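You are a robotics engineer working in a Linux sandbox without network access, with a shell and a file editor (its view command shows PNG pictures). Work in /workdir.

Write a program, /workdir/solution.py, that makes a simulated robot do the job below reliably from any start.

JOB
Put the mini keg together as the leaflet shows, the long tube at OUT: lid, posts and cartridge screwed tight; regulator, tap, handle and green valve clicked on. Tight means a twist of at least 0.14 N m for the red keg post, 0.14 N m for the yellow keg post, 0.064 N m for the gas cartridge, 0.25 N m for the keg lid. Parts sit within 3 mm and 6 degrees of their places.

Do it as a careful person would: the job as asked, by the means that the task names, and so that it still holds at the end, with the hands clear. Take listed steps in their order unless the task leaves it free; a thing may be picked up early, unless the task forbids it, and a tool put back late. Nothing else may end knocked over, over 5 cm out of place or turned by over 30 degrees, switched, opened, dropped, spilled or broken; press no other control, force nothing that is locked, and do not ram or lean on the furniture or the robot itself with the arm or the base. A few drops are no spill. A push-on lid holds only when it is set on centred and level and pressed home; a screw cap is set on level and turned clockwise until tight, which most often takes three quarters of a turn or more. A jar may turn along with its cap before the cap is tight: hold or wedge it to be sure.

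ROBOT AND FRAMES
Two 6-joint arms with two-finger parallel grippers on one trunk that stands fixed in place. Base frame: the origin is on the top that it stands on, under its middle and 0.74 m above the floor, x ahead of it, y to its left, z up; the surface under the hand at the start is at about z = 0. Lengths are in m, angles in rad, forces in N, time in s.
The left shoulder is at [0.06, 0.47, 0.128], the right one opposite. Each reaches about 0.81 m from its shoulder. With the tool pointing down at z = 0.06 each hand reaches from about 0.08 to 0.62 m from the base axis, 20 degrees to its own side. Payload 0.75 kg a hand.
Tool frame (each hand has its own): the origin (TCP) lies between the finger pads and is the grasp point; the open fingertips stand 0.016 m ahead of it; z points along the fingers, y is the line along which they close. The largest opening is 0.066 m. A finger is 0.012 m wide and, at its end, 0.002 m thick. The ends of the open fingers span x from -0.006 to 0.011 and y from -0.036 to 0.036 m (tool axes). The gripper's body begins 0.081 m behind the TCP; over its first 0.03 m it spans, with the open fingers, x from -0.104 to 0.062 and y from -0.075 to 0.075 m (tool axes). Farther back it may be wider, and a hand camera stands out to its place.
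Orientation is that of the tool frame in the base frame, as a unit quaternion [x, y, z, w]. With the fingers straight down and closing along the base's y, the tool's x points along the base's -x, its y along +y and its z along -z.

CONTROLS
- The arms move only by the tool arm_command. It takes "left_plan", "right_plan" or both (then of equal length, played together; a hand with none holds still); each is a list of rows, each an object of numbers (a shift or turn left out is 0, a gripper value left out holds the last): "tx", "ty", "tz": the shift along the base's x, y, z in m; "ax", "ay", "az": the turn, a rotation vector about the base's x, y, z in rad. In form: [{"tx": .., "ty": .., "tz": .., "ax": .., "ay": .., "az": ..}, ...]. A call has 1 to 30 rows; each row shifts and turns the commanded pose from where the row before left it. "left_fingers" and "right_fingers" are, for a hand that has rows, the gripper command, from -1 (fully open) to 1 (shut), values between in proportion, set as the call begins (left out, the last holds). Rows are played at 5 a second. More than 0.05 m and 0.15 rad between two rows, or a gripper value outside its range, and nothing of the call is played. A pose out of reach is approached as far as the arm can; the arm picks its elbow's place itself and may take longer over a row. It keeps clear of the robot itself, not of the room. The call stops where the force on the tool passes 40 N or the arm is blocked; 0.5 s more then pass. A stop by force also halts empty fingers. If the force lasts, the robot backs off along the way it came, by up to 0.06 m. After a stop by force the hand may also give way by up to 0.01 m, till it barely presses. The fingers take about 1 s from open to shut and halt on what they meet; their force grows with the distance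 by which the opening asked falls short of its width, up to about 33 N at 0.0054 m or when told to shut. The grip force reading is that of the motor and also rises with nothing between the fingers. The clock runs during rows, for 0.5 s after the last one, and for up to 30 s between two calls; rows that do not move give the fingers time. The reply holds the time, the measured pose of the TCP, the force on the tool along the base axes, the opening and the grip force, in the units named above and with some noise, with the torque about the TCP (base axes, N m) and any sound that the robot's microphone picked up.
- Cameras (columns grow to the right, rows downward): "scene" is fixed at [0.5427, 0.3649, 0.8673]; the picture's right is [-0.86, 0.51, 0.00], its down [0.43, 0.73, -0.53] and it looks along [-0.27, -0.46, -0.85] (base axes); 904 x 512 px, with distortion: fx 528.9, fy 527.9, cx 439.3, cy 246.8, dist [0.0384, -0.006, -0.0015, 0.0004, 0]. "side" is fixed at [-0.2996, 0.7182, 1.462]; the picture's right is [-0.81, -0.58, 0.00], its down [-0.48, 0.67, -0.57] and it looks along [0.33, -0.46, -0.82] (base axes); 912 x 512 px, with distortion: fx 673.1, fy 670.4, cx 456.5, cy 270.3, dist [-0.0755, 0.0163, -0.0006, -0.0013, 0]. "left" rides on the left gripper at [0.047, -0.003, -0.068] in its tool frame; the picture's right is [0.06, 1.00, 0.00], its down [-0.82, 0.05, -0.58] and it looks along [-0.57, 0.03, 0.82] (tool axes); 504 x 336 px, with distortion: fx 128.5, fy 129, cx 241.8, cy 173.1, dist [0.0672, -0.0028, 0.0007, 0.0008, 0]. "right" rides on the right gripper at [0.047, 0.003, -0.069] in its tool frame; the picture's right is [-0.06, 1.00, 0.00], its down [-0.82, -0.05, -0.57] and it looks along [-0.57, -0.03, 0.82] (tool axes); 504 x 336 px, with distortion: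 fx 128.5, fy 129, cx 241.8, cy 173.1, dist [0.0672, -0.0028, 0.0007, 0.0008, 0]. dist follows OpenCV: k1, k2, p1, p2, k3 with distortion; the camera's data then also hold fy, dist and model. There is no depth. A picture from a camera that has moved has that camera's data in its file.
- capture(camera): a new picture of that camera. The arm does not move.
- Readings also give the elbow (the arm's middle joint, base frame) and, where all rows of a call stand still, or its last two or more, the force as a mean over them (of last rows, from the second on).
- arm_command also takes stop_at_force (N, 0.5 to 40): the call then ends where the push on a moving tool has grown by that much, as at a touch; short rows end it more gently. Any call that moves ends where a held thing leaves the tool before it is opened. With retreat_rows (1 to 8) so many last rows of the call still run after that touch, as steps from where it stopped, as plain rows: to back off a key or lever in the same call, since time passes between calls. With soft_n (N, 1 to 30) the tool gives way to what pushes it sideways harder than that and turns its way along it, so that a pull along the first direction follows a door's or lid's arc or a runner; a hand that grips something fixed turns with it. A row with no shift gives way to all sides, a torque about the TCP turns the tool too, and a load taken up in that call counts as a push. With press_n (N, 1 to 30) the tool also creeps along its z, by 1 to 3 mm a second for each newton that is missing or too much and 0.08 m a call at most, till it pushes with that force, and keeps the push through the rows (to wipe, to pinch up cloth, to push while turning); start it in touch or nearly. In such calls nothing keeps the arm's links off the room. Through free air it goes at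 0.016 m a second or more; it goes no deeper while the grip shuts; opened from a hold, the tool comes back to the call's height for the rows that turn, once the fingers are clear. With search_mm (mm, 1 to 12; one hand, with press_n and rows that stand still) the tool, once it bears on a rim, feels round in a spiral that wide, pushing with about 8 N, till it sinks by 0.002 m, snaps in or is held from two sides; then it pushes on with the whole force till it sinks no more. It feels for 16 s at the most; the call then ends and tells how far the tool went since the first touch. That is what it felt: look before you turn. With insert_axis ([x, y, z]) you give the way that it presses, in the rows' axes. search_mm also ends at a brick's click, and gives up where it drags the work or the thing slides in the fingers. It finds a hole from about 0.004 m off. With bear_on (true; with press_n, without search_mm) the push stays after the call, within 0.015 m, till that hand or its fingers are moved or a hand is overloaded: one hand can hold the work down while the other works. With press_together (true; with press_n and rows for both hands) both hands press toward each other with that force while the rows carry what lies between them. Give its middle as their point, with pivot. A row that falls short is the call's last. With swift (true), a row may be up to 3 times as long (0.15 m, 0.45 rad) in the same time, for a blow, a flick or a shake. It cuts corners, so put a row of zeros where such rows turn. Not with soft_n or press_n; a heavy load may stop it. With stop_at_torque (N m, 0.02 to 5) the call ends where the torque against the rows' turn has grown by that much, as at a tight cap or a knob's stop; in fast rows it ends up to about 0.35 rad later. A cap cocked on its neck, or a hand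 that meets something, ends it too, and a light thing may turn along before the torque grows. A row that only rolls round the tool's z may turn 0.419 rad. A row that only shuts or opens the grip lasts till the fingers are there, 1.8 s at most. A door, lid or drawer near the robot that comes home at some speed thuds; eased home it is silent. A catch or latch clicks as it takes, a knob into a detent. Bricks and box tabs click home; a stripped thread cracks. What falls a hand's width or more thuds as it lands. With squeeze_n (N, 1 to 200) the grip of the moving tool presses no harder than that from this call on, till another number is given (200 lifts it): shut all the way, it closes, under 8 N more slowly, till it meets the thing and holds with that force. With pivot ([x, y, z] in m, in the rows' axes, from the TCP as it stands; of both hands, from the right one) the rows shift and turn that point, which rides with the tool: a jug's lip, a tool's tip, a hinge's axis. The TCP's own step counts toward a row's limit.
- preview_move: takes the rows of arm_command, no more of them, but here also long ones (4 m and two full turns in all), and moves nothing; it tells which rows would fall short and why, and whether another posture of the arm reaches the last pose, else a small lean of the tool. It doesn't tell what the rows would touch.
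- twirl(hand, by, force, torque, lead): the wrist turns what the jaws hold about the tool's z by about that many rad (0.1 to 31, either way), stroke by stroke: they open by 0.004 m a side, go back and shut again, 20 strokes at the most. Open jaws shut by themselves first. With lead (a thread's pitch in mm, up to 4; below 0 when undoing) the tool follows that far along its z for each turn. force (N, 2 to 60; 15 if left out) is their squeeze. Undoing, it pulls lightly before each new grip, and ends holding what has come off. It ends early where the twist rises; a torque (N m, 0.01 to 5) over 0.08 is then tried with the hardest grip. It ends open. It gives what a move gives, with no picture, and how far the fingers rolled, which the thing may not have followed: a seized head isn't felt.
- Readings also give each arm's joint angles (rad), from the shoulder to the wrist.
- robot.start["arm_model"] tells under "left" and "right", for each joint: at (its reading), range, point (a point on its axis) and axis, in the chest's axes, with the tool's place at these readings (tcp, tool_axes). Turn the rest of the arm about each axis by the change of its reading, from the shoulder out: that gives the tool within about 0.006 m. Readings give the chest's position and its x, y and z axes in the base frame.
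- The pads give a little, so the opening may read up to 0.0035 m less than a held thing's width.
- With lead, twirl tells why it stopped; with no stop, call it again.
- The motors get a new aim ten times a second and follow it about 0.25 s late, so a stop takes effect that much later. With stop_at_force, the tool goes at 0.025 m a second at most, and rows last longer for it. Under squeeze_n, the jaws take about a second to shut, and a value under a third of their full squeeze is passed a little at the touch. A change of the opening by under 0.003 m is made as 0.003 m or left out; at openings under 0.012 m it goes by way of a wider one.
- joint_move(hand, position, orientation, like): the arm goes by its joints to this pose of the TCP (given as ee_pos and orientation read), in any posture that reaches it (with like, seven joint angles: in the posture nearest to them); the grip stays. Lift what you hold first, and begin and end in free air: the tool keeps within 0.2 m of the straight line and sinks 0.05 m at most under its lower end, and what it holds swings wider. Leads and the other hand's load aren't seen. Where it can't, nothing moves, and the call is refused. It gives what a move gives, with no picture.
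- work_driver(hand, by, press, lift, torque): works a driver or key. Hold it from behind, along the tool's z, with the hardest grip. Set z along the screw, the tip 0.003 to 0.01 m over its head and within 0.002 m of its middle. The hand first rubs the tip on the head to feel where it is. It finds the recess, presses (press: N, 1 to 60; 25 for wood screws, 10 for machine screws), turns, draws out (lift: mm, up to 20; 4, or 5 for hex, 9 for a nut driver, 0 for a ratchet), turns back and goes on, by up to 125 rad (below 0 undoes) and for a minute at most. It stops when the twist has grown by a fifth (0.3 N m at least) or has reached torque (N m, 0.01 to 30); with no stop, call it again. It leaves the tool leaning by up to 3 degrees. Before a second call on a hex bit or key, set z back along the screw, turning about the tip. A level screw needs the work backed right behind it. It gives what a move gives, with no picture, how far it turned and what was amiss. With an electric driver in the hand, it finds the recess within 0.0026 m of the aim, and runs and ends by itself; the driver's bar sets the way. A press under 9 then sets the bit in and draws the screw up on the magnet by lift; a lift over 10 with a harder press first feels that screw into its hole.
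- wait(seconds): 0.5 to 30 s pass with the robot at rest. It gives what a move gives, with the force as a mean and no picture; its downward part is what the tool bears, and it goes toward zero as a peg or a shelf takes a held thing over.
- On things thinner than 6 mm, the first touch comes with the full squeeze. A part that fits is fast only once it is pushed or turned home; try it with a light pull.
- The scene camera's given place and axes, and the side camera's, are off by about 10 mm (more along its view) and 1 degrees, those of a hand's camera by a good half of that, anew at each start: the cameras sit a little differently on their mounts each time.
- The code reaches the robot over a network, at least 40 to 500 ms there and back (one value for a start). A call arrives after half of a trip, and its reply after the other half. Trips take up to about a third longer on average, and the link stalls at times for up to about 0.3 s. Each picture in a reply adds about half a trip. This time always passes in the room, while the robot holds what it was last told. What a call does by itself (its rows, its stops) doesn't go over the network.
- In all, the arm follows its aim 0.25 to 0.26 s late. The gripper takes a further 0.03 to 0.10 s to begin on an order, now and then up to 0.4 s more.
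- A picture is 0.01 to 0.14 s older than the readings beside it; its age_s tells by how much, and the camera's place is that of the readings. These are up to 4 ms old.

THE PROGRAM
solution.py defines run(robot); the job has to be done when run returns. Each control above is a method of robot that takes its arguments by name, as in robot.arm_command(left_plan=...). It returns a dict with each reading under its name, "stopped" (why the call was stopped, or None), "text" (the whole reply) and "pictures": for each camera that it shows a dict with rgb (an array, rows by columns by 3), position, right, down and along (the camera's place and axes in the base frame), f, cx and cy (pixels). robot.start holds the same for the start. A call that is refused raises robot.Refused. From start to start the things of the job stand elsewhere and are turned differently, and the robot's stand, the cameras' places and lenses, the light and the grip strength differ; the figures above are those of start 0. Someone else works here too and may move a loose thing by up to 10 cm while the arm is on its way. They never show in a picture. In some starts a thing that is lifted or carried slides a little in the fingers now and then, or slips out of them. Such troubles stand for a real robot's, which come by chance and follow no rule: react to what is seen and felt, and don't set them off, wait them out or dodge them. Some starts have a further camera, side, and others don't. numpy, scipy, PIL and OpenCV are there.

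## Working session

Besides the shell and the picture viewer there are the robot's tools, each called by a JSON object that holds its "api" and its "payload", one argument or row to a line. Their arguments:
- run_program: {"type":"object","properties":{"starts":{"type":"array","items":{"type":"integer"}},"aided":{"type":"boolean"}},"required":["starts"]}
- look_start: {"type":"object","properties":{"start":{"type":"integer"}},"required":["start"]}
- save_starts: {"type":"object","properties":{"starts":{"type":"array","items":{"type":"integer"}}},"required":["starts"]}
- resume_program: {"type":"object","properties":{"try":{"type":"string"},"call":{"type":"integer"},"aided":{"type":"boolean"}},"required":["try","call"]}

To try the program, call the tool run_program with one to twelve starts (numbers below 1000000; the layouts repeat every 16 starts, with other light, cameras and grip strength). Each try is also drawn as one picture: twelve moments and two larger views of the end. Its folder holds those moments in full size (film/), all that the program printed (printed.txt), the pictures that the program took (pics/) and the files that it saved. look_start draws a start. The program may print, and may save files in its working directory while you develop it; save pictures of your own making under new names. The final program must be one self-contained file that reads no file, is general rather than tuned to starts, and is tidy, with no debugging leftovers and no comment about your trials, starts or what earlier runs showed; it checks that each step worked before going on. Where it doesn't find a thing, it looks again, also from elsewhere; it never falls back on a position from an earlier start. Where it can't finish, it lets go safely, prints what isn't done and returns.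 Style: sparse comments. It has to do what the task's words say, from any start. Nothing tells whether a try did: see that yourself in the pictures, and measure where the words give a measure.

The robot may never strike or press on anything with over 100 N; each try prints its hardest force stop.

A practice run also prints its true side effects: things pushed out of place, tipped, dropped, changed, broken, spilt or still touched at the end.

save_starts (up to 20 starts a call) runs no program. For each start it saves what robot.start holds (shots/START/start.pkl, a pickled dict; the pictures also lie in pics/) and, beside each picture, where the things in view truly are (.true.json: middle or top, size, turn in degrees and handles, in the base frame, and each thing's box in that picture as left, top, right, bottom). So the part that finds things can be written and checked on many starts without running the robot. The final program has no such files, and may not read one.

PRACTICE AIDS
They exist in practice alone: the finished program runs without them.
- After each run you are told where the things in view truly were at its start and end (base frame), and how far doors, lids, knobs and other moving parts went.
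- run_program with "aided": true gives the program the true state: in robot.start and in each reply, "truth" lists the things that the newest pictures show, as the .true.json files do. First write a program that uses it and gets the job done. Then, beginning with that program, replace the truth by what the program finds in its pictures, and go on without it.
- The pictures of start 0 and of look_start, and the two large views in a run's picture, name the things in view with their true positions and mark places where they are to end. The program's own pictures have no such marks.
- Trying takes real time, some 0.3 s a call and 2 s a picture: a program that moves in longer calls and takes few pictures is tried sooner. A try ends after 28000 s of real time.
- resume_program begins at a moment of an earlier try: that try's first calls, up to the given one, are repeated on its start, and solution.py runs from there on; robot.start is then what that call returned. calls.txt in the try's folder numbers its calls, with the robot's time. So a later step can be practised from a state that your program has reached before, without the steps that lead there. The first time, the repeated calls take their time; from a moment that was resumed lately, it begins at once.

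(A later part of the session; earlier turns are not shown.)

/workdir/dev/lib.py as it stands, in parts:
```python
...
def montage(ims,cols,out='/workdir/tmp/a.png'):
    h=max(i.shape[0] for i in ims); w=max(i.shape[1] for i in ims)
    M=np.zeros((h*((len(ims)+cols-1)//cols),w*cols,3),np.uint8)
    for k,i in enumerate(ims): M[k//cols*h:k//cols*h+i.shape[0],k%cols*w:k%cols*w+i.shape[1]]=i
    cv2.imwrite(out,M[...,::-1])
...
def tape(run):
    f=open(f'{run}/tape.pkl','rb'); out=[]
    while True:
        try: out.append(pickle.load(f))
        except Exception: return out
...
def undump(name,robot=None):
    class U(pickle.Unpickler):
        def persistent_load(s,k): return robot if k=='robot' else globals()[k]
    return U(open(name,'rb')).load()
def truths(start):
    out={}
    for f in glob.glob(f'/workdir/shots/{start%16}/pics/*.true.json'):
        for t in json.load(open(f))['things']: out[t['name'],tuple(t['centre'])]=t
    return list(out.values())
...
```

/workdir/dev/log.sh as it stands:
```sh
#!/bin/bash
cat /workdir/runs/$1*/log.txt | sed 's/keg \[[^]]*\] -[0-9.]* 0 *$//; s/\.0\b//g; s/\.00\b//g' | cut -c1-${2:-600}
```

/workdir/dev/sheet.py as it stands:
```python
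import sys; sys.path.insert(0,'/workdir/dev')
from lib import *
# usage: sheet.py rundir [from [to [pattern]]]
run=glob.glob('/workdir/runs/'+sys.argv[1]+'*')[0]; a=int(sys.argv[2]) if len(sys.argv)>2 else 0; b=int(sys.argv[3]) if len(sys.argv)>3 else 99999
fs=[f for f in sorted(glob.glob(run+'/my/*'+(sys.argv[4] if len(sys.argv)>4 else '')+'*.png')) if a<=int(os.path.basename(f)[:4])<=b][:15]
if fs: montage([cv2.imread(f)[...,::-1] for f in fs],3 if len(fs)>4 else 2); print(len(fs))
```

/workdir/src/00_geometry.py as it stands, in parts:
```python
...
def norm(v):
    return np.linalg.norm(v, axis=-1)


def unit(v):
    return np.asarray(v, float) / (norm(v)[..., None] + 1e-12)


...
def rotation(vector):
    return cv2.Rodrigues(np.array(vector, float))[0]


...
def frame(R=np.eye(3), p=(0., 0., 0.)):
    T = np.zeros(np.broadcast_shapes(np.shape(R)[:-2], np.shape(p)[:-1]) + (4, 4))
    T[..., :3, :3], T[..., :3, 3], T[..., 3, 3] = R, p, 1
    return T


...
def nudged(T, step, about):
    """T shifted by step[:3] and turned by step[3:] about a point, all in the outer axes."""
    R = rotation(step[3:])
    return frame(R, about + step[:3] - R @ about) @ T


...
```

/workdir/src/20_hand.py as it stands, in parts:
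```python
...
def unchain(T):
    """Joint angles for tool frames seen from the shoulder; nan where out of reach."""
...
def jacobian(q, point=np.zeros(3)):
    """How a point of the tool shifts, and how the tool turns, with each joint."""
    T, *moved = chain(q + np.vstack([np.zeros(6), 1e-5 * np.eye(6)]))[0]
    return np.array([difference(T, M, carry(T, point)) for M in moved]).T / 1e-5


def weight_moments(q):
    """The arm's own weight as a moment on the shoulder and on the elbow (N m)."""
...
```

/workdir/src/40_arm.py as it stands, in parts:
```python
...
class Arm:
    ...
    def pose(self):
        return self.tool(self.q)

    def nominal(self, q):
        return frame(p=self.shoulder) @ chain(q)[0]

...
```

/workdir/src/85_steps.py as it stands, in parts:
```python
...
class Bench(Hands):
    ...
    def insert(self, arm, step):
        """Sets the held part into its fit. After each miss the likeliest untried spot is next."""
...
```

```bash
cd /workdir; bash dev/log.sh 045_start58 150 | grep -v -E " fit | close | shut " | head -90
```

```text
 408 ==== short tube left cost 1.52 lean 52.50 depth 11 at [0 -0 35] yaw 225
 420 load 1 0.53 [-0.1 0.1 -0.5 -9.4 -0.5 11.7] slid 0.67 [-1.8 0.1 -0.8 4.8 128.3 19.3] 12.30
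 421 watch 6.26 [0 -96.2 115.1] 92.28
 424 keg 0.56 322 [0.5 0.2 1.9 -2 -1.1 7.6]
 424 keg 0.49 163 [-0.5 -0.3 0.5 7.7 -0.5 0.6]
 424 load 2 0.51 [0.1 0.1 -0.8 -8.8 9 13.5] slid 0.46 [-1.9 0 1 5.4 109 23.8] 12.30
 427 keg 0.55 321 [0.4 0.3 1.1 3.2 4.8 5.5]
 427 keg 0.49 197 [-0.6 -0.6 1.3 19.9 10.6 7.6]
 427 load 2 0.48 [0.4 0.1 -1.7 -6.1 -21.1 5.9] slid 0.53 [-1.1 0.1 -1.4 0.3 72.4 15.3] 12.30
 432 try [0 0] settled [-1.1 -0.7 2.1] mouth 34
 433   at [0.1 -2.1 37.8] to 30 [-5.2 7.6 -0.3]
 436 keg 0.57 312 [2.2 -2.2 1.8 -3.8 -0 -15.8]
 436 keg 0.43 217 [-0.7 0.5 0.2 7.5 1.8 12.8]
 436 load 2 0.44 [0.4 0.2 -0.6 -7.2 -7.3 8] slid 0.53 [-1.1 0.1 -0.4 -10.8 -8.9 12.3] 12.30
 441 try [0 0] settled [-0.3 -0.1 1.4] mouth 34
 442   at [-1.5 -1.3 36.4] to 30 [6.4 -8.4 0]
 445 keg 0.55 315 [0.9 -0.4 1.7 -2.1 0.9 -9]
 445 keg 0.40 221 [-1.4 0.1 0.3 7.8 13.8 5]
 445 load 2 0.55 [0.1 -0 -0.5 -0.9 -35.3 1.4] slid 0.52 [-0.6 -0 -0.9 -1.9 123.3 -3.1] 12.30
 450 try [0 0] settled [-0.8 -0.3 0.2] mouth 34
 451   at [-0 -1.6 37.5] to 30 [-5.7 6.7 -0.8]
 454 keg 0.57 313 [2.7 -1.2 2.3 -5.2 -5.5 -9.4]
 454 keg 0.44 228 [-1.4 1 0.3 8.6 0.1 12.6]
 454 load 2 0.50 [0.1 -0 -0.1 -3.8 -12.4 3.8] slid 0.51 [-2.2 0 1.9 1.6 166.4 6.4] 12.30
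 459 try [0 0.2] settled [-0.6 0.3 -0.4] mouth 34
 460   at [-0.2 -0.8 37.1] to 30 [7.1 -9.8 -0.2]
 463 keg 0.54 311 [0.9 -0.4 0.9 2.7 5 0.3]
 463 keg 0.41 240 [-0.4 -0.8 -0 6.7 1 2.3]
 463 load 2 0.55 [-0 -0.1 -0.2 0.1 -21.9 0.4] slid 0.55 [-0.1 -0.1 -0.1 0.1 -22.1 0.4] 12.30
 468 try [0.2 0.5] settled [1.1 -0.1 1] mouth 34
 469   at [-0.6 -0.4 33.3] to 30 [0.3 -1.3 1.9]
 472 keg 0.54 320 [1 -0.6 1.6 -0.9 -0.4 -8]
 472 keg 0.40 200 [-0 -0.9 -0.2 -2.2 -0.3 -15.9]
 472 load 2 0.54 [-0.3 -0.1 0.2 -0.1 -31 0.7] slid 0.54 [-0.1 -0 -0.4 2.3 -56.5 0.3] 12.30
 477 try [0.5 0.5] settled [-0.2 1.2 -0.9] mouth 34
 478   at [-0.2 -0.8 36.2] to 30 [-3.9 3.2 -1.4]
 481 keg 0.55 314 [-0.1 0.8 1.8 -2.1 -1 11.1]
 481 keg 0.43 220 [-0.8 0.5 0.4 6.7 1 11.3]
 481 load 2 0.48 [0.2 -0.1 -0.3 -1.4 -22.6 1.7] slid 0.45 [-2.3 -0 1.6 -0.3 133.6 2] 12.30
 486 try [0.2 1] settled [0.3 0.5 0.3] mouth 34
 487   at [0.6 -0.7 38.9] to 30 [7.9 -7.9 -0.3]
 490 keg 0.55 315 [0.9 -0.4 1.4 1.2 1.5 -4.9]
 490 keg 0.42 221 [-0.2 -1.2 -0.5 -2.2 0.6 -16.2]
 490 load 2 0.53 [-0.1 -0.1 -0.1 0.5 -34.8 0.5] slid 0.53 [-0.6 -0.1 1 1.3 -10.8 -1.2] 11.90
 495 try [-0.5 1] settled [0.7 0.2 2.8] mouth 34
 496   at [-0.8 -1.2 37.1] to 30 [7.2 -9.1 -0.1]
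 499 keg 0.55 312 [0.4 1 1.5 1.1 1.1 10.8]
 499 keg 0.43 225 [-0.4 0.2 0.4 7.9 -0.9 10.3]
 499 load 2 0.50 [0 -0 -0.3 -3.5 -22.9 3.2] slid 0.49 [-1.9 0 0.9 -1.4 180.1 -0.2] 11.90
 504 try [0 1.2] settled [0.1 0.9 2.2] mouth 34
 505   at [0.5 0.1 37.6] to 30 [6.5 -7.8 0.7]
 508 keg 0.57 316 [0.2 -0.6 1.5 0.6 1.8 -6.8]
 508 keg 0.41 241 [-0.7 -0.2 0.5 7.2 6.7 -1]
 508 load 2 0.57 [-0.2 -0.1 -0.2 4.8 -32.8 -2.1] slid 0.61 [1.5 -0.1 -1.3 10.1 -126.1 2.4] 11.90
 513 try [-0.8 1.2] settled [0.3 0 0.3] mouth 34
 514   at [-0.2 -0.1 32.4] to 30 [0.9 -0.9 -1.6]
 515   at [0.3 -0.4 28.2] to 24 [1 -0.7 2.2]
 516   at [0.4 -1.6 26.2] to 20 [2 -3.2 4.7]
 519 keg 0.51 300 [1.4 -0.2 1.5 1.4 1.7 -1.5]
 519 keg 0.45 299 [-1.6 1.1 -1.5 21.7 10.6 18.8]
 519 load 2 0.52 [0.4 -0 -1.5 2.4 -21.3 -1.4] slid 0.56 [0.6 -0.1 -2 3.7 -74.3 0.2] 11.90
 519 IN [-0.2 0.2 27.8] seen [-0.1 0.2 30.2]
 523 keg 0.55 326 [2.5 -2.8 1.8 -4.8 -1 -12.7]
 523 keg 0.48 291 [-0.8 0.8 1.1 21 8.7 15]
 523 sits short tube 0.41 0.42 67 [0 0.4 0.5 -22.1 -4.1 0.3]
 523 TRUTH short tube [-57.7 -0 108] yaw -180 tilt 0 
 523 SAVED 4 t 973.80
 523 ==== long tube left cost 2.38 lean -52.50 depth 8 at [-0 0 105] yaw 255
 538 load 1 0.79 [-1.4 0 -0.8 5 -9.1 7] slid 0.81 [-1.4 0 -1.2 4.8 -10.4 7.8] 10.50
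 540 watch 5.42 [39.2 -107.8 96.6] 60.12
 543 keg 0.54 325 [1.7 -1.4 1.2 -0.9 2.3 -15.9]
 543 keg 0.56 83 [2 -0.6 -2.2 -0.3 4.5 6.1]
 543 load 2 0.53 [-1.3 0 -0.9 4.7 5 5.3] slid 0.48 [-4 -0.1 4.1 2.4 77.9 0.7] 10.50
 546 keg 0.52 322 [-2.1 0.7 1.4 -1.9 1.9 -7.5]
 546 keg 0.57 102 [2.1 0.1 -0.6 -0.5 7.7 -4.2]
 546 load 2 0.53 [-1.6 -0.1 -0.5 2.6 1.8 3.1] slid 0.42 [-4.2 -0.1 3.9 -0.3 79.4 0.2] 10.50
 551 try [0 0] settled [-0.9 -0.4 0.8] mouth 104
 552   at [-0.5 0.2 103.3] to 100 [3.4 -8.5 2.1]
 555 keg 0.54 317 [-1.8 -0.1 1.3 0 2.2 7.3]
 555 keg 0.56 92 [1.7 -0.1 -1.5 0.7 8.6 -2.1]
 555 load 2 0.56 [-2.3 -0 0.6 -0.1 24.7 0] slid 0.48 [-4.1 -0.1 3.9 -2.3 78.5 -0.2] 10.50
 560 try [0.2 0] settled [0.7 0.1 0.4] mouth 104
 561   at [-1.1 -0.6 98.3] to 100 [-1.1 2.6 0.6]
 562   at [-0.9 -0.6 96.3] to 94 [3.1 -8.9 1.3]
 563   at [-0.8 -4.4 27.9] to 22 [-0.7 0.1 6.9]
 566 keg 0.50 311 [-1.5 0 1 -0.2 2.4 0.9]
 566 keg 0.48 222 [0.9 -0.6 -0.6 0.5 9 7.7]
 566 load 2 0.28 [1.3 -0.1 0.5 1.7 17.3 1.4] slid 0.41 [-0.2 -0.1 -2.6 11.2 285.8 -3.8] 10.10
 566 IN [-1.1 -3.8 26.5] seen [18.2 -21.4 32.9]
 570 keg 0.52 333 [-0.5 0.8 1.1 -0 0.8 -9]
```

```bash
cd /workdir; bash dev/log.sh 045_start58 150 | awk '$1>=570' | grep -v -E " keg " | head -50; cat dev/joints.py; python3 dev/sheet.py 045_start58 424 460 aim
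```

```text
 570 sits long tube 0.32 0.27 57 [0.1 -0.1 -0.4 7.3 10 -0.1]
 570 TRUTH long tube [58.7 -0.2 73] yaw 14 tilt 0 
 570 SAVED 5 t 1053
 570 ==== poppet left cost 4.36 lean 75 depth 13.50 at [0 0 15] yaw 75
 573 fit 0.35 [0.7 -0 0.1 -0 0 32.1]
 575 fit 0.33 [-0.7 -0.3 0.1 -0 0 -36.6]
 577 fit 0.30 [-1 -0.1 -0.2 0 -0 -28.9]
 581 close [-0.5 1.7 -1.9 2.4 8.7 3]
 582 shut 2.80 10 32.90
 582 TROUBLE the fingers missed the poppet
 594 look poppet [386.9 271.1 4.2] 0.50 [305 312.1 4.4] -0 err [-216, 107, -9] tilt 0
 600 look poppet [305 312.1 4.4] 0.41 [302.7 313 3.8] -0 err [-218, 108, -9] tilt 0
 600 ==== poppet left cost 4.39 lean 75 depth 13.50 at [0 0 15] yaw 75
 602 fit 0.42 [-1.2 -0.5 -1.6 -0 0 -26.4]
 604 fit 0.44 [0 -0.1 -0.5 -0 0 4.1]
 606 fit 0.44 [-0.1 -0.1 -0.4 -0 0 68.7]
 611 TROUBLE stopped in row 2 (left hand): the force on the tool passed its limit at 54 N (the readings are from after the stop); the commanded pose i
 624 look poppet [301.5 312.3 1.3] 0.33 [330.7 366.4 11.5] 1 err [-190, 161, -1] tilt 0
 630 look poppet [330.7 366.4 11.5] 0.31 [324.6 337.4 11.3] 1 err [-196, 132, -2] tilt 0
 630 ==== poppet left cost 1.66 lean 52.50 depth 13.50 at [0 -0 15] yaw 255
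 632 fit 0.07 [1.6 2.6 -0.8 -0.1 -0.1 -0]
 632 TROUBLE the poppet is not where it was
 642 look poppet [326.2 340 10.6] 0.36 [309.9 312.5 9.1] -0 err [-211, 108, -4] tilt 0
 642 ==== poppet left cost 4.38 lean 75 depth 13.50 at [0 0 15] yaw 75
 644 fit 0.42 [-2.6 0.9 0.6 -0 0.2 85.4]
 646 fit 0.42 [-0.2 0.2 0.8 -0 0 22.8]
 648 fit 0.43 [-0.5 2 -0.4 0 -0.1 0.7]
 653 TROUBLE stopped in row 2 (left hand): the force on the tool passed its limit at 40 N (the readings are from after the stop); the commanded pose i
 666 look poppet [306.7 315.8 10.1] 0.43 [301.9 312.2 4.1] -0 err [-219, 107, -9] tilt 0
 666 ==== poppet left cost 4.40 lean 75 depth 13.50 at [0 0 15] yaw 75
 668 fit 0.42 [0.4 -0.7 -0.5 0 -0 -13]
 669 TROUBLE stopped in row 4 (left hand): the force on the tool passed its limit at 47 N (the readings are from after the stop); the commanded pose i
 680 look poppet [302.3 311.5 3.6] 0.28 [330.2 367.3 11] 1 err [-191, 162, -2] tilt 0
 686 look poppet [330.2 367.3 11] 0.31 [325 360.1 11.2] 1 err [-196, 155, -2] tilt 0
 686 ==== poppet left cost 1.68 lean 52.50 depth 13.50 at [0 -0 15] yaw 255
 688 fit 0.06 [1.5 0.7 -0.5 -0.1 -0.2 -0]
 688 TROUBLE the poppet is not where it was
 699 look poppet [326.5 360.8 10.7] 0.29 [321.6 337 12.8] 1 err [-199, 132, 0] tilt 0
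 699 ==== poppet left cost 1.66 lean 52.50 depth 13.50 at [0 -0 15] yaw 255
 701 fit 0.05 [6.4 -4.9 0.1 -0 -0 0]
 701 TROUBLE the poppet is not where it was
import sys; sys.path.insert(0,'/workdir/dev')
from lib import *
def series(run,k):
    """per call: (n, side, rows, aim joints, q, options) from state k on, as long as the aim is known"""
    run=glob.glob('/workdir/runs/'+run+'*')[0]; T=tape(run); S=undump(f'{run}/state{k}.pkl'); w=S['w']; out=[]
    arms={a.side:a for a in w.arms}; known={a.side:a.aim_known for a in w.arms}
    for i in range(S['n']+1,len(T)):
        n,kw,r=T[i]
        if 'clock' not in r: continue
        w.reading=r
        if n=='joint_move':
            a=arms[kw['hand']]; qq=kw['orientation']; a.aim=frame(rotation(unit(qq[:3])*2*np.arctan2(norm(qq[:3]),qq[3])),kw['position']); known[a.side]=True
        elif n=='arm_command':
            a=arms['left' if 'left_plan' in kw else 'right']; rows=kw[a.side+'_plan']
            for x in rows: a.aim=nudged(a.aim,np.array([x[c] for c in('tx','ty','tz','ax','ay','az')]),a.aim[:3,3])
            if r['stopped']: a.aim=a.nominal(a.q); known[a.side]=False
        else: a=arms[kw['camera']]; rows=[]
        out.append(dict(n=i,name=n,side=a.side,rows=len(rows) if n!='joint_move' else 0,aim=unchain(frame(p=-a.shoulder)@a.aim),q=a.q,known=known[a.side],t=r['clock'],F=a.read('wrist_force'),kw=kw))
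    return out
if __name__=='__main__':
    prev={}
    for d in series(sys.argv[1],int(sys.argv[2])):
        p=prev.get(d['side'],d); prev[d['side']]=d
        if int(sys.argv[3])<=d['n']<=int(sys.argv[4]):
            f=lambda v:' '.join(f'{x*1e3:6.1f}' for x in v)
            sag=SAG*np.r_[1,weight_moments(d['q']),1,1,1]
            print(d['n'],d['name'][:3],f"{d['rows']:2}",int(d['known']),'da',f(d['aim']-p['aim']),'| dq',f(d['q']-p['q']),'| e',f(d['aim']-d['q']-sag))
10
```

View /workdir/tmp/a.png

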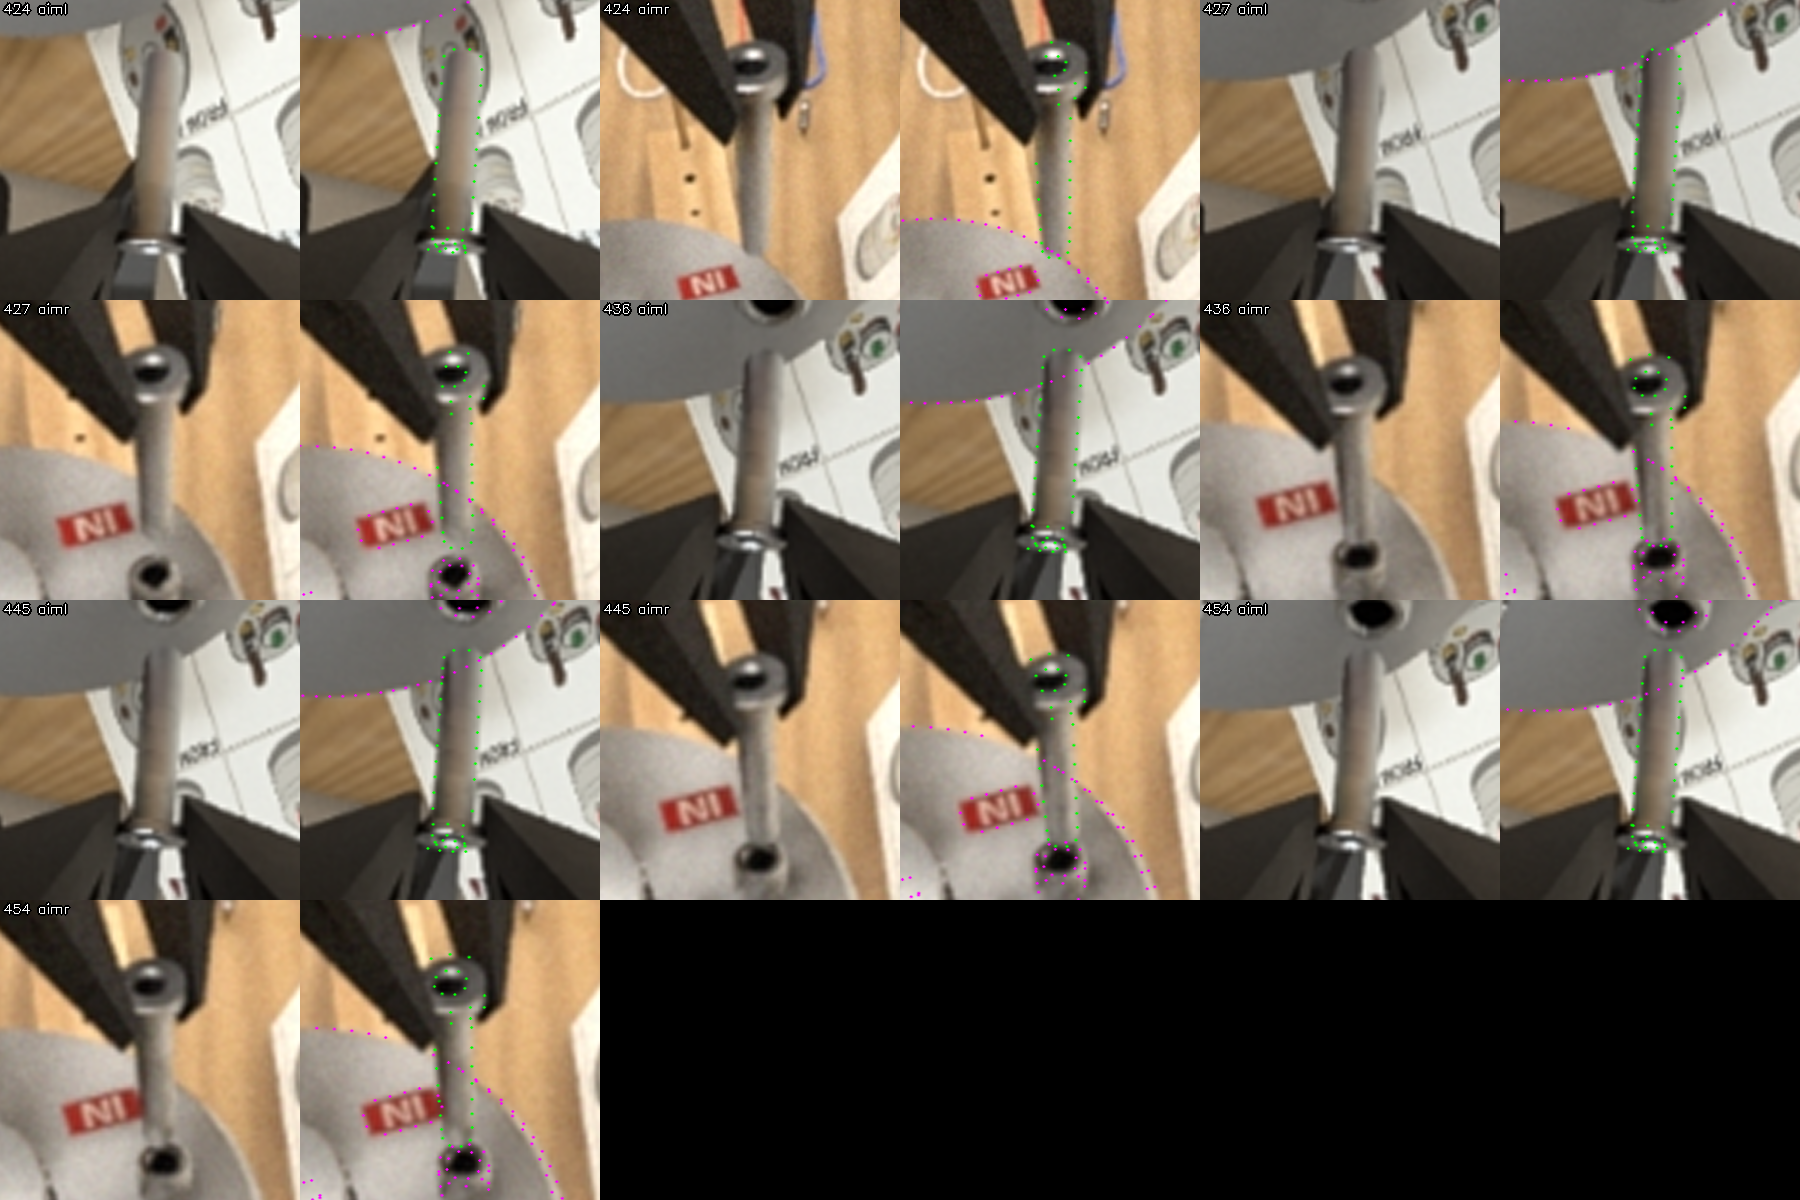

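```bash
cd /workdir; cat > tmp/j.py <<'E'
import sys; sys.path.insert(0,'/workdir/dev')
from lib import *
# j.py run base k from to : resumed run's tape on the state k of base
run,base,k,a,b=sys.argv[1:6]; a,b=int(a),int(b)
S=undump(glob.glob('/workdir/runs/'+base+'*')[0]+f'/state{k}.pkl'); w=S['w']; T=tape(glob.glob('/workdir/runs/'+run+'*')[0]); n0=S['n'] if run!=base else 0
arms={x.side:x for x in w.arms}; prev={}
for i in range(1 if n0 else S['n']+1,len(T)):
    n,kw,r=T[i]
    if 'clock' not in r: continue
    w.reading=r
    if n=='joint_move':
        A=arms[kw['hand']]; qq=kw['orientation']; A.aim=frame(rotation(unit(qq[:3])*2*np.arctan2(norm(qq[:3]),qq[3])),kw['position']); rows=[]
    elif n=='arm_command':
        A=arms['left' if 'left_plan' in kw else 'right']; rows=kw[A.side+'_plan']
        for x in rows: A.aim=nudged(A.aim,np.array([x[c] for c in('tx','ty','tz','ax','ay','az')]),A.aim[:3,3])
        if r['stopped']: A.aim=A.nominal(A.q)
    else: continue
    aim=unchain(frame(p=-A.shoulder)@A.aim); q=A.q; P=A.pose[:3,3]; p=prev.get(A.side,(aim,q,P)); prev[A.side]=(aim,q,P)
    if a<=i+n0<=b:
        f=lambda v:' '.join(f'{x*1e3:5.1f}' for x in v); loads=np.r_[1,weight_moments(q),1,1,1]
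        print(i+n0,A.side[0],f'{len(rows):2}','da',f(aim-p[0]),'| dq',f(q-p[1]),'| e',f(aim-q-SAG*loads),'| dP',f(P-p[2]))
        if i+n0==b: print('band',f(FRICTION*loads+np.eye(6)[1]*2e-3),'q',q,'Jz',jacobian(q,TIP)[2])
E
python3 tmp/j.py 045_start58 041_start58 3 425 470
```

```text
425 l 10 da  -4.2   3.5  46.3  10.5 -43.1  -7.0 | dq  -2.9   1.4  47.7  -1.3 -52.2   8.0 | e  -5.8  26.0  19.4  14.9  -7.9  -6.2 | dP   0.2  -0.2 -14.8
428 l  2 da  -2.4  17.2   9.6   8.5   5.3  -1.4 | dq  -3.1  14.6  10.1  10.1   2.4  -5.0 | e  -5.1  28.6  18.8  13.2  -5.0  -2.6 | dP  -1.6   0.2 -15.4
429 l  2 da  -0.2  -4.3  -4.7   4.2   4.4  -1.8 | dq  -1.2   0.6  -0.3   5.1   1.6  -2.0 | e  -4.1  23.7  14.5  12.3  -2.2  -2.4 | dP  -0.4  -0.1  -0.7
430 l  2 da   0.3  -5.0  -5.2   3.6   3.5  -3.3 | dq  -0.2   0.3  -4.9   4.0  12.0  -3.0 | e  -3.6  18.4  14.1  11.9 -10.7  -2.7 | dP  -0.6   0.6   0.1
431 l  2 da   0.2  -3.3  -4.3   3.0  -3.1  -3.5 | dq  -0.1   0.0  -0.6  -0.0  -0.5  -0.0 | e  -3.4  15.1  10.4  15.0 -13.4  -6.3 | dP   0.1  -0.1   0.3
432 l  2 da   0.2  -3.1  -4.1   3.3  -2.4  -3.7 | dq  -0.4   0.2  -2.5  15.9  -5.4 -16.0 | e  -2.8  11.8   8.9   2.3 -10.3   6.0 | dP   2.0   0.2   1.4
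433 l  5 da  -6.9  37.3 -54.8  39.4  57.9 -43.4 | dq  -7.3  19.5 -53.8  33.0  47.0 -35.0 | e  -2.4  29.9   7.9   8.7   0.6  -2.4 | dP  -0.7  -3.5   3.0
434 l  4 da   5.6  -1.8 -26.7   6.6  28.0  -8.5 | dq   0.4   1.3 -27.4   5.1  30.7 -14.0 | e   2.8  26.7   8.7  10.2  -2.1   3.2 | dP  -0.1   0.1   6.8
437 l  2 da   1.6   9.6   9.0   4.3   4.8  -3.0 | dq   0.6   7.3  -6.8  10.1  10.1  -5.0 | e   3.8  29.1  24.4   4.4  -7.4   5.1 | dP   1.1   0.9  -3.7
438 l  2 da   1.0   4.6   5.6  -2.5   4.5  -2.3 | dq   2.6   5.1   3.3  -3.3   6.4  -2.0 | e   2.2  28.6  26.7   5.3  -9.3   4.8 | dP   0.3   1.5  -5.9
439 l  2 da   0.1  -2.4   0.4  -5.9   0.2   2.6 | dq  -0.6   1.9  -1.6  -3.7   4.0  -0.0 | e   2.9  24.4  28.7   3.1 -13.1   7.5 | dP  -0.9  -0.4  -1.1
440 l  2 da   0.7  -3.7  -0.6  -2.4  -1.1   3.0 | dq   0.0   0.9  -3.4  -0.0   5.0  -0.0 | e   3.6  19.7  31.6   0.7 -19.2  10.4 | dP  -0.2   0.1   0.2
441 l  2 da   0.8  -3.2  -0.2  -2.2  -2.7   2.9 | dq   1.2   0.3   0.3  -3.1  -3.8   7.0 | e   3.1  16.3  31.1   1.6 -18.0   6.4 | dP   0.7  -0.1   0.3
442 l  6 da   0.3 -63.2  92.5 -45.6 -101.0  45.3 | dq   1.2 -37.8  91.0 -47.1 -95.2  47.0 | e   2.2  -9.5  32.6   3.1 -23.8   4.6 | dP  -2.7   0.5   0.5
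443 l  4 da  -0.3   8.5 -40.9  17.9  32.0 -15.1 | dq   0.1   0.2 -30.1  17.0  24.1 -17.0 | e   1.8  -1.2  21.7   4.0 -15.8   6.5 | dP   1.7  -0.2   9.4
446 l  2 da   0.4  10.8   6.6   2.5   9.5  -6.5 | dq   0.5  -2.1   7.0  -4.9   0.0   3.0 | e   1.8  11.6  21.3  11.4  -6.3  -3.0 | dP  -0.9   0.7  -1.6
447 l  2 da   0.4  10.2   5.6   3.4   3.7  -5.8 | dq   0.5   0.1   9.6   5.1   1.4  -8.0 | e   1.6  21.7  17.3   9.7  -4.1  -0.8 | dP  -0.2   1.8  -4.7
448 l  2 da  -0.4   5.8   1.9  -0.9  -4.0  -2.3 | dq   0.1  -0.5   4.5  -0.0  -5.3   0.0 | e   1.2  28.0  14.8   8.8  -2.8  -3.1 | dP   0.2   0.1  -0.9
449 l  2 da  -0.5   4.4   0.9  -1.7  -2.8  -1.9 | dq   0.0   0.8   0.6   7.0   2.2 -13.0 | e   0.7  31.6  15.1  -0.0  -7.8   8.0 | dP   0.4   0.8  -1.3
450 l  2 da  -1.2   3.1  -0.1  -3.8  -4.8   1.8 | dq  -0.2   0.8   4.0  -5.1 -11.4   2.0 | e  -0.4  34.0  10.9   1.3  -1.2   7.8 | dP   0.3  -0.9  -0.5
451 l  6 da   3.8  21.0 -62.8  -5.8  58.0   9.4 | dq   2.0  25.6 -60.4  -8.8  59.9  11.0 | e   1.4  29.7   8.6   4.2  -3.1   6.2 | dP  -0.1  -2.6   0.9
452 l  4 da  -1.4  -1.6 -27.1  16.5  28.0 -14.0 | dq  -0.2   1.3 -32.4   9.0  35.8  -7.0 | e   0.2  26.8  13.9  11.7 -10.9  -0.8 | dP  -0.3   0.1   8.2
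455 l  2 da  -0.0  11.9   9.7   6.5  -6.7   1.7 | dq  -0.0   2.8  12.6   3.9 -12.8   5.0 | e   0.1  35.9  10.9  14.3  -4.8  -4.1 | dP   0.8   0.4  -5.9
456 l  2 da   0.2   3.0   3.5   0.4  -2.0   0.2 | dq  -1.8   4.5   4.5  11.9  -3.1 -12.0 | e   2.2  34.5   9.8   2.8  -3.6   8.0 | dP   0.3   0.3  -5.0
457 l  2 da   0.4  -4.3  -1.6  -3.1   0.0   1.4 | dq  -0.1   0.3  -0.1  -5.0  -0.2   5.0 | e   2.7  29.9   8.4   4.8  -3.4   4.5 | dP  -0.5  -0.5   0.0
458 l  2 da   0.9  -4.5  -1.7  -0.7   0.5   0.5 | dq   1.7   0.2  -3.9  -1.9   4.9   5.0 | e   1.8  25.2  10.6   5.9  -7.8  -0.1 | dP   0.6   0.6   0.9
459 l  2 da   0.3  -2.8  -0.5  -3.2  -0.9   0.4 | dq   0.1   1.2  -6.6   0.0   1.9  -2.0 | e   2.0  21.2  16.7   2.7 -10.6   2.4 | dP   0.5  -0.6   1.8
460 l  6 da  -4.7 -59.4  88.2 -24.3 -85.7  24.5 | dq   0.6 -28.2  69.8 -27.9 -72.1  25.0 | e  -3.2 -10.2  35.0   6.4 -24.2   1.9 | dP  -1.4   0.8  -0.5
461 l  4 da  -0.8   7.3 -41.7  17.4  32.4 -14.7 | dq  -0.1   0.2 -14.3  10.0  12.7  -4.0 | e  -3.9  -3.0   7.6  13.8  -4.4  -8.9 | dP   0.8   0.1   4.2
464 l  2 da  -0.2   5.6   4.0   2.8   3.2  -2.0 | dq  -0.4  -1.1  -3.4   2.0   5.2  -0.0 | e  -3.7   3.7  15.0  14.7  -6.5 -10.9 | dP  -0.3   0.1   1.4
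465 l  2 da  -0.1   8.3   5.8   2.9   0.3  -3.2 | dq   0.0  -0.4  -0.3  11.0   1.9 -17.0 | e  -3.9  12.4  21.1   6.6  -8.0   2.9 | dP   0.9   1.0  -0.1
466 l  2 da  -1.3   8.8   5.9  -0.6  -1.6   1.2 | dq   0.1   0.1   0.5   1.0   3.4   3.0 | e  -5.2  21.0  26.5   5.0 -12.9   1.1 | dP  -0.3   0.4  -0.8
467 l  2 da  -1.2   8.5   5.5  -2.1  -4.6  -0.1 | dq  -3.6   4.3   1.9   3.9  -1.9  -7.0 | e  -2.9  25.3  30.2  -1.0 -15.7   8.0 | dP  -1.5  -1.3  -3.6
468 l  2 da   0.5   2.5   1.7   2.4  -2.3  -1.2 | dq  -0.1   0.3   6.3  -0.0  -3.6   2.0 | e  -2.3  27.5  25.5   1.5 -14.4   4.9 | dP  -0.2   0.4  -2.5
469 l  6 da   4.3  -0.8   8.7  -7.9 -15.0   6.5 | dq   1.8   1.6   8.2 -12.1 -12.5  11.0 | e   0.2  25.1  26.0   5.7 -16.9   0.4 | dP   0.5  -0.3  -2.7
470 l  5 da  -2.6 -36.5 -42.1  16.8  32.6 -14.0 | dq   0.0  -2.6 -46.8  12.1  29.2 -14.0 | e  -2.4  -8.8  30.6  10.4 -13.5   0.4 | dP   2.0  -1.7  18.3
band   2.0  16.2   6.7   2.0   2.0   2.0 q [-0.9018  0.7233  0.8669 -0.19    0.7091  0.208 ] Jz [ 0.     -0.7022 -0.459  -0.0263 -0.1561 -0.0001]
```

```bash
cd /workdir; python3 - <<'E'
import sys; sys.path.insert(0,'/workdir/dev')
from lib import *
fs=sorted(glob.glob('runs/045_start58/my/*look*.png'))[:4]+[f for f in sorted(glob.glob('runs/041_start58/my/*look*.png')) if int(os.path.basename(f)[:4])<200][-3:]
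ims=[cv2.imread(f)[...,::-1] for f in fs]
sc=cv2.imread(glob.glob('shots/10/pics/*scene.png')[0])[...,::-1]
montage(ims,3,'tmp/b.png'); b=cv2.imread('tmp/b.png'); b[600:,600:1800]=0; s=cv2.resize(sc[...,::-1],(1200*452//904*2,512*1200//904))[:300*2]; 
cv2.imwrite('tmp/a.png',np.vstack([b,np.pad(s,((0,0),(0,600),(0,0)))]))
print(WORK_LOW,WORK_HIGH)
P={}
for k in range(16):
    for t in truths(k): P.setdefault(t['name'],[]).append(t['centre'])
for n,v in P.items():
    v=np.array(v)*1e3
    print(n,len(v),v.min(0)[:2].round(),v.max(0)[:2].round())
E
grep -E "look|SEARCH" runs/041_start58/log.txt | head -20 | cut -c1-150
```

```text
[ 0.04 -0.58] [0.63  0.335]
mini keg 16 [ 241. -153.] [416. -24.]
short dip tube 16 [265.  59.] [581. 281.]
long dip tube 16 [398.  62.] [456. 236.]
poppet valve 32 [ 138. -274.] [521. 299.]
lid gasket 16 [  96. -453.] [522. -11.]
keg lid 16 [ 160. -410.] [ 427. -206.]
relief valve 16 [ 165. -435.] [518.  54.]
red keg post 16 [183. -23.] [363. 166.]
yellow keg post 16 [ 115. -297.] [338. -66.]
gas regulator 16 [ 143. -169.] [537. 265.]
tap coupler 16 [ 108. -521.] [527. -92.]
tap handle 16 [ 116. -453.] [496. -37.]
gas cartridge 16 [110. -37.] [325. 235.]
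cartridge block 6 [153.  51.] [253. 150.]
valve block 2 [ 428. -200.] [ 428. -200.]
pear brew jar 9 [432. 482.] [482. 582.]
berry brew jar 1 [482. 600.] [482. 600.]
tube block 6 [395.  94.] [432. 182.]
white plug 5 [309. 431.] [399. 481.]
red plug 3 [381. 431.] [381. 481.]
 100 look tap [366.4 -412.3 16.9] 0.52 [366.7 -413.9 16.1] -0.14 err [-15, 6, 6] tilt 98
 106 look handle [242.7 -361.5 13.6] 0.70 [156.1 -303.9 11.6] 0.05 err [1, 1, 1] tilt 86
 112 look handle [156.1 -303.9 11.6] 0.72 [155.3 -305.3 11.5] 0.05 err [0, 0, 0] tilt 86
 118 look lid [386.3 -279.7 9.3] 0.78 [387.6 -279.9 8.4] 1.00 err [1, 0, 1] tilt 0
 124 look yellow post [242.8 -175.9 15.3] 0.68 [243.6 -175.8 13.9] -0.00 err [1, 0, 1] tilt 90
 130 look regulator [148.1 -112.0 13.0] 0.58 [148.1 -112.4 14.4] -0.15 err [-2, -2, 0] tilt 99
 137 look red post [235.1 -21.4 14.8] 0.75 [234.9 -23.3 12.9] -0.00 err [1, 0, 0] tilt 90
 145 look green valve [520.3 52.9 9.9] 0.75 [519.1 53.1 11.5] -0.00 err [1, -1, 3] tilt 90
 151 look cartridge [176.5 92.9 10.6] 0.84 [176.5 92.4 10.0] -0.00 err [1, 1, 1] tilt 90
 157 look short tube [464.2 138.7 19.4] 0.69 [463.5 138.7 20.2] 1.00 err [3, 0, 2] tilt 0
 163 look long tube [425.0 166.5 57.8] 0.64 [424.6 166.9 59.1] 1.00 err [3, 0, 2] tilt 0
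 169 look poppet [524.6 204.2 14.8] 0.64 [523.8 203.8 16.3] 1.00 err [3, -1, 3] tilt 0
 175 look gasket [453.4 290.8 0.8] NOTHING
 181 look poppet [360.7 330.7 12.2] 0.39 [391.8 272.4 3.6] -0.00 err [-129, 67, -9] tilt 0
 187 look poppet [391.8 272.4 3.6] 0.41 [387.9 271.6 4.2] -0.00 err [-133, 67, -9] tilt 0
 187 SEARCH gasket
 193 look gasket [453.4 290.8 0.8] NOTHING
 200 look gasket [135.9 -211.3 2.7] 0.60 [137.0 -211.0 2.1] 1.00 err [1, 0, -1] tilt 0
 252 look lid [393.8 -275.5 10.0] 0.72 [399.7 -279.7 8.4] 1.00 err [2, 0, 1] tilt 0
 559 look poppet [388.0 271.3 4.0] NOTHING
```

View /workdir/tmp/a.png

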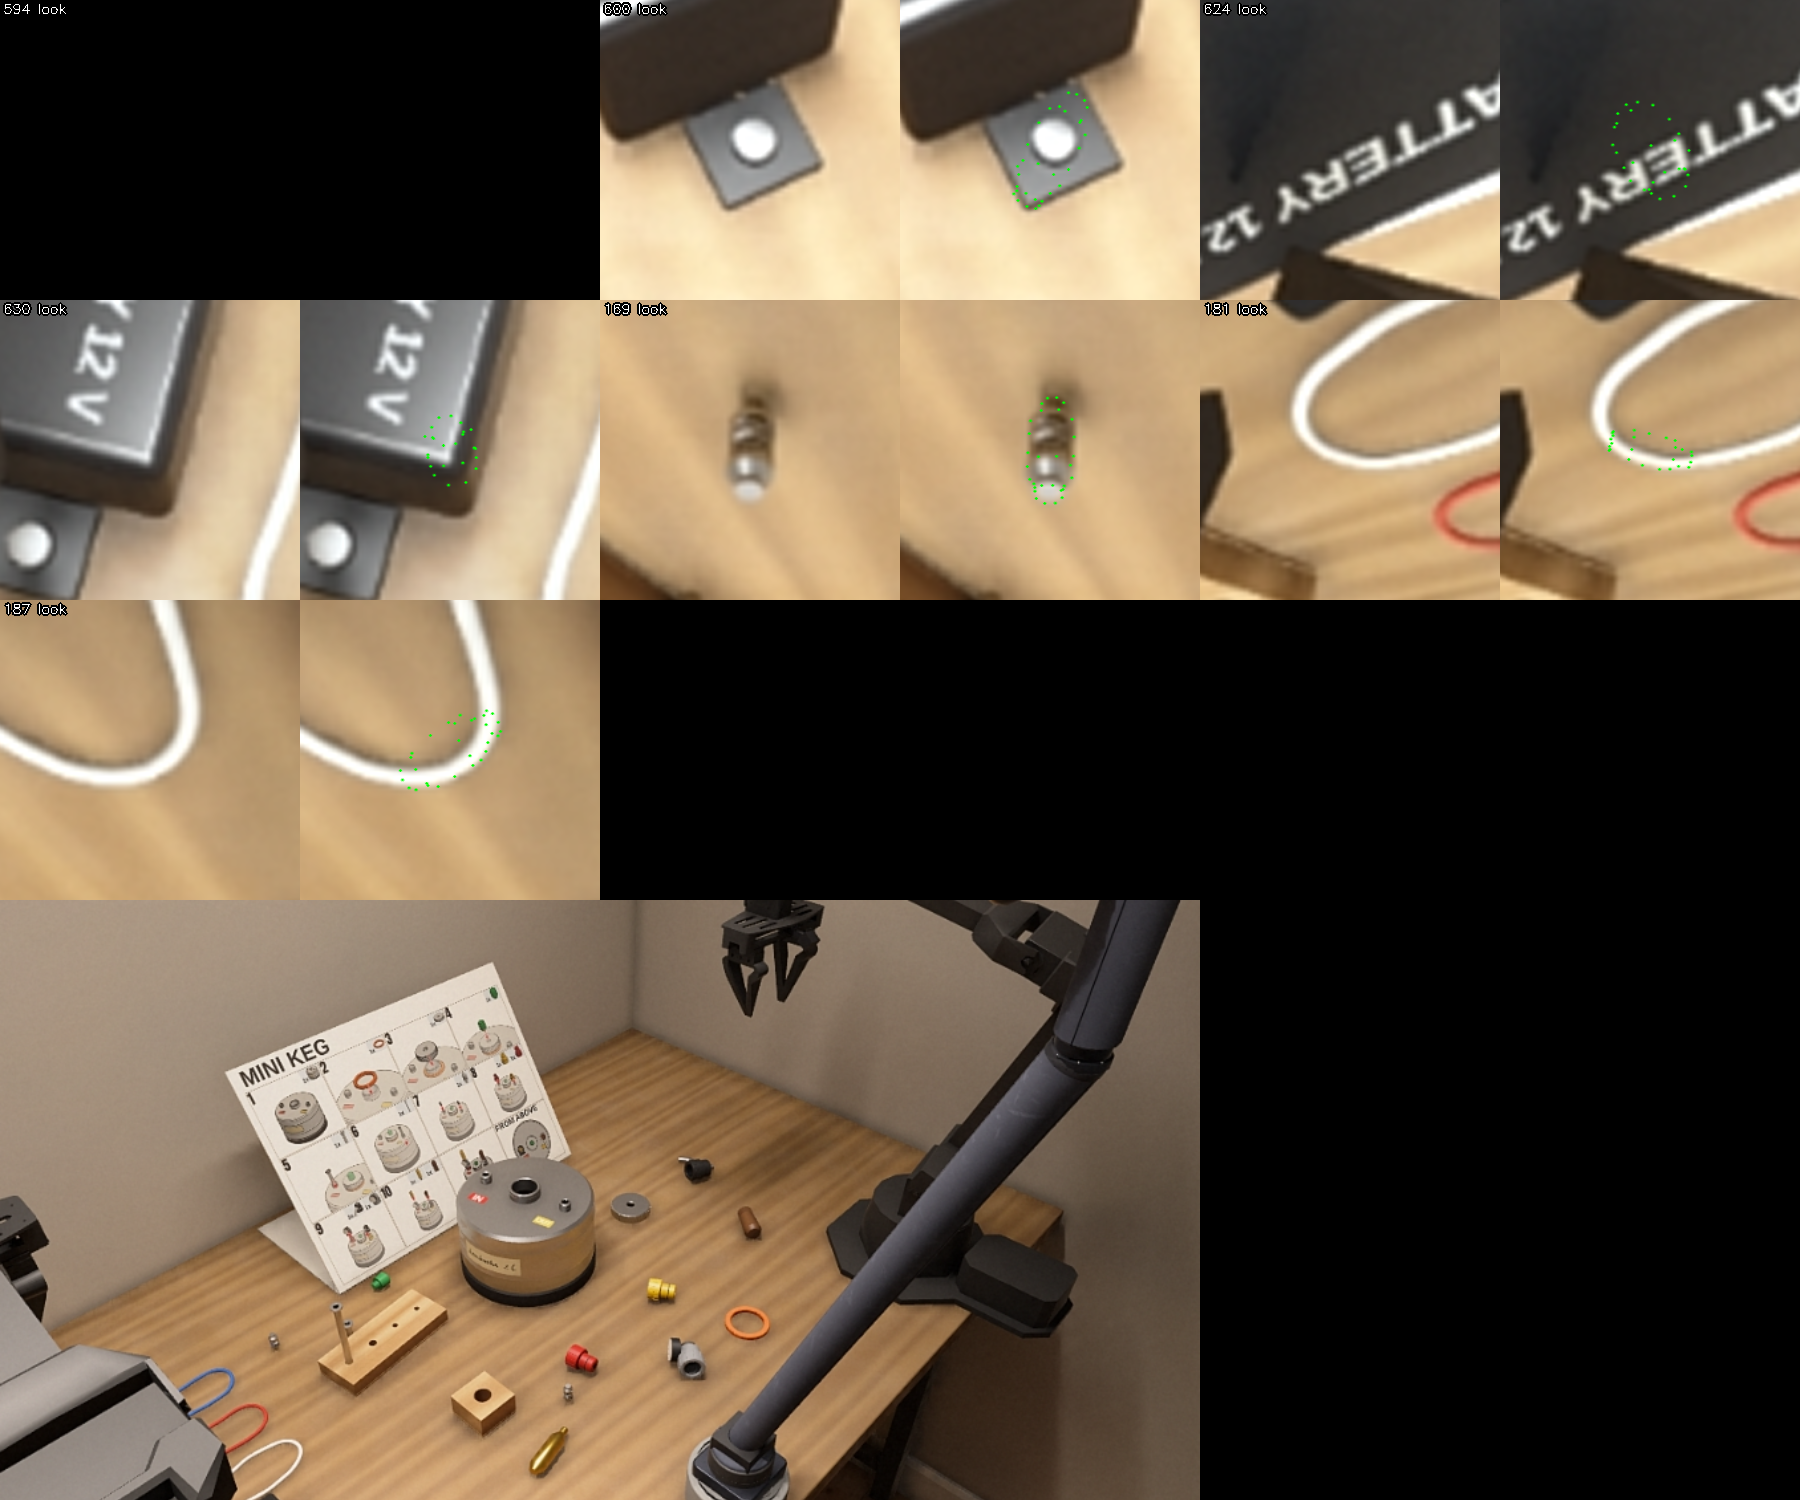

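```bash
cd /workdir; cat tmp/s1.py; cat tmp/s3.py; ls tmp/sv_*; ls runs | grep -E "^03[6-9]|^04"
```

```text
import sys; sys.path.insert(0,'/workdir/dev')
from lib import *
import lib
lib.note=lambda *a:None
for s in sys.argv[1:]:
    run=glob.glob(f'/workdir/runs/{s}')[0]; T=tape(run); B=undump(run+'/state0.pkl')['B']; w=B.world
    pics=[]; first=int([l for l in open(run+'/log.txt') if ' look ' in l][0].split()[0])-6
    c2=int([l for l in open(run+'/log.txt') if 'calib' in l][1].split()[0])
    for i,(n,k,r) in enumerate(T[:first]):
        if 'clock' in r: w.reading=r
        if n=='capture' and i>c2 and T[i-1][0]=='arm_command':
            arm=[a for a in w.arms if a.side==k['camera']][0]
            p=Picture(unpack(r)['pictures'][arm.side]); p.arm,p.q,p.opening=arm,arm.q,arm.opening; arm.place_camera(p); mask_fingers(p,p.tool,p.opening); pics.append(p)
    dump(dict(B=B,pics=pics,truth=[t for n,k,r in T[:first] for t in r.get('truth',[])]),f'tmp/sv_{s}.pkl'); print(s,len(pics))
import sys; sys.path.insert(0,'/workdir/dev')
from lib import *
for s in sys.argv[1:]:
    S=undump(f'tmp/sv_039_start{s}.pkl'); B=S['B']; world=B.world; t0=time.time()
    world.things=[t for t in world.things if not isinstance(t.kind,Part) and not len(t.kind.holes)]
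    ground=Ground(S['pics'],WORK_LOW,WORK_HIGH,keg=B.keg)
    parts = find_parts([kind for kind in PARTS if kind is not POPPET], ground, world.things)
    for kind in BLOCKS: world.things += filter(None, [find_block(kind, ground, world.things, parts)])
    world.things += [part for part in parts if part.score > 0.45]
    world.things += find_parts(B.missing(), ground, world.things, 0.2)
    out=[]
    for p in world.things[3:]:
        d=min([norm(p.middle[:2]-t['centre'][:2]) for t in S['truth'] if NAMES.get(t['name']) is p.kind]); out.append(f'{p.kind.name[:5]} {p.score:.2f}'+(f' OFF{d*1e3:.0f}' if d>(.02 if p.kind is TAP else .011) else ''))
    print(s,round(time.time()-t0),' '.join(out),[k.name for k in B.missing()],flush=True)
tmp/sv_039_start49.pkl
tmp/sv_039_start50.pkl
tmp/sv_039_start51.pkl
tmp/sv_039_start52.pkl
tmp/sv_039_start53.pkl
tmp/sv_039_start55.pkl
036_start16
037_start16
038_start16
039_start49
039_start50
039_start51
039_start52
039_start53
039_start55
040_start53
041_start56
041_start57
041_start58
041_start59
042_start56
043_start56
044_start56
045_start58
```

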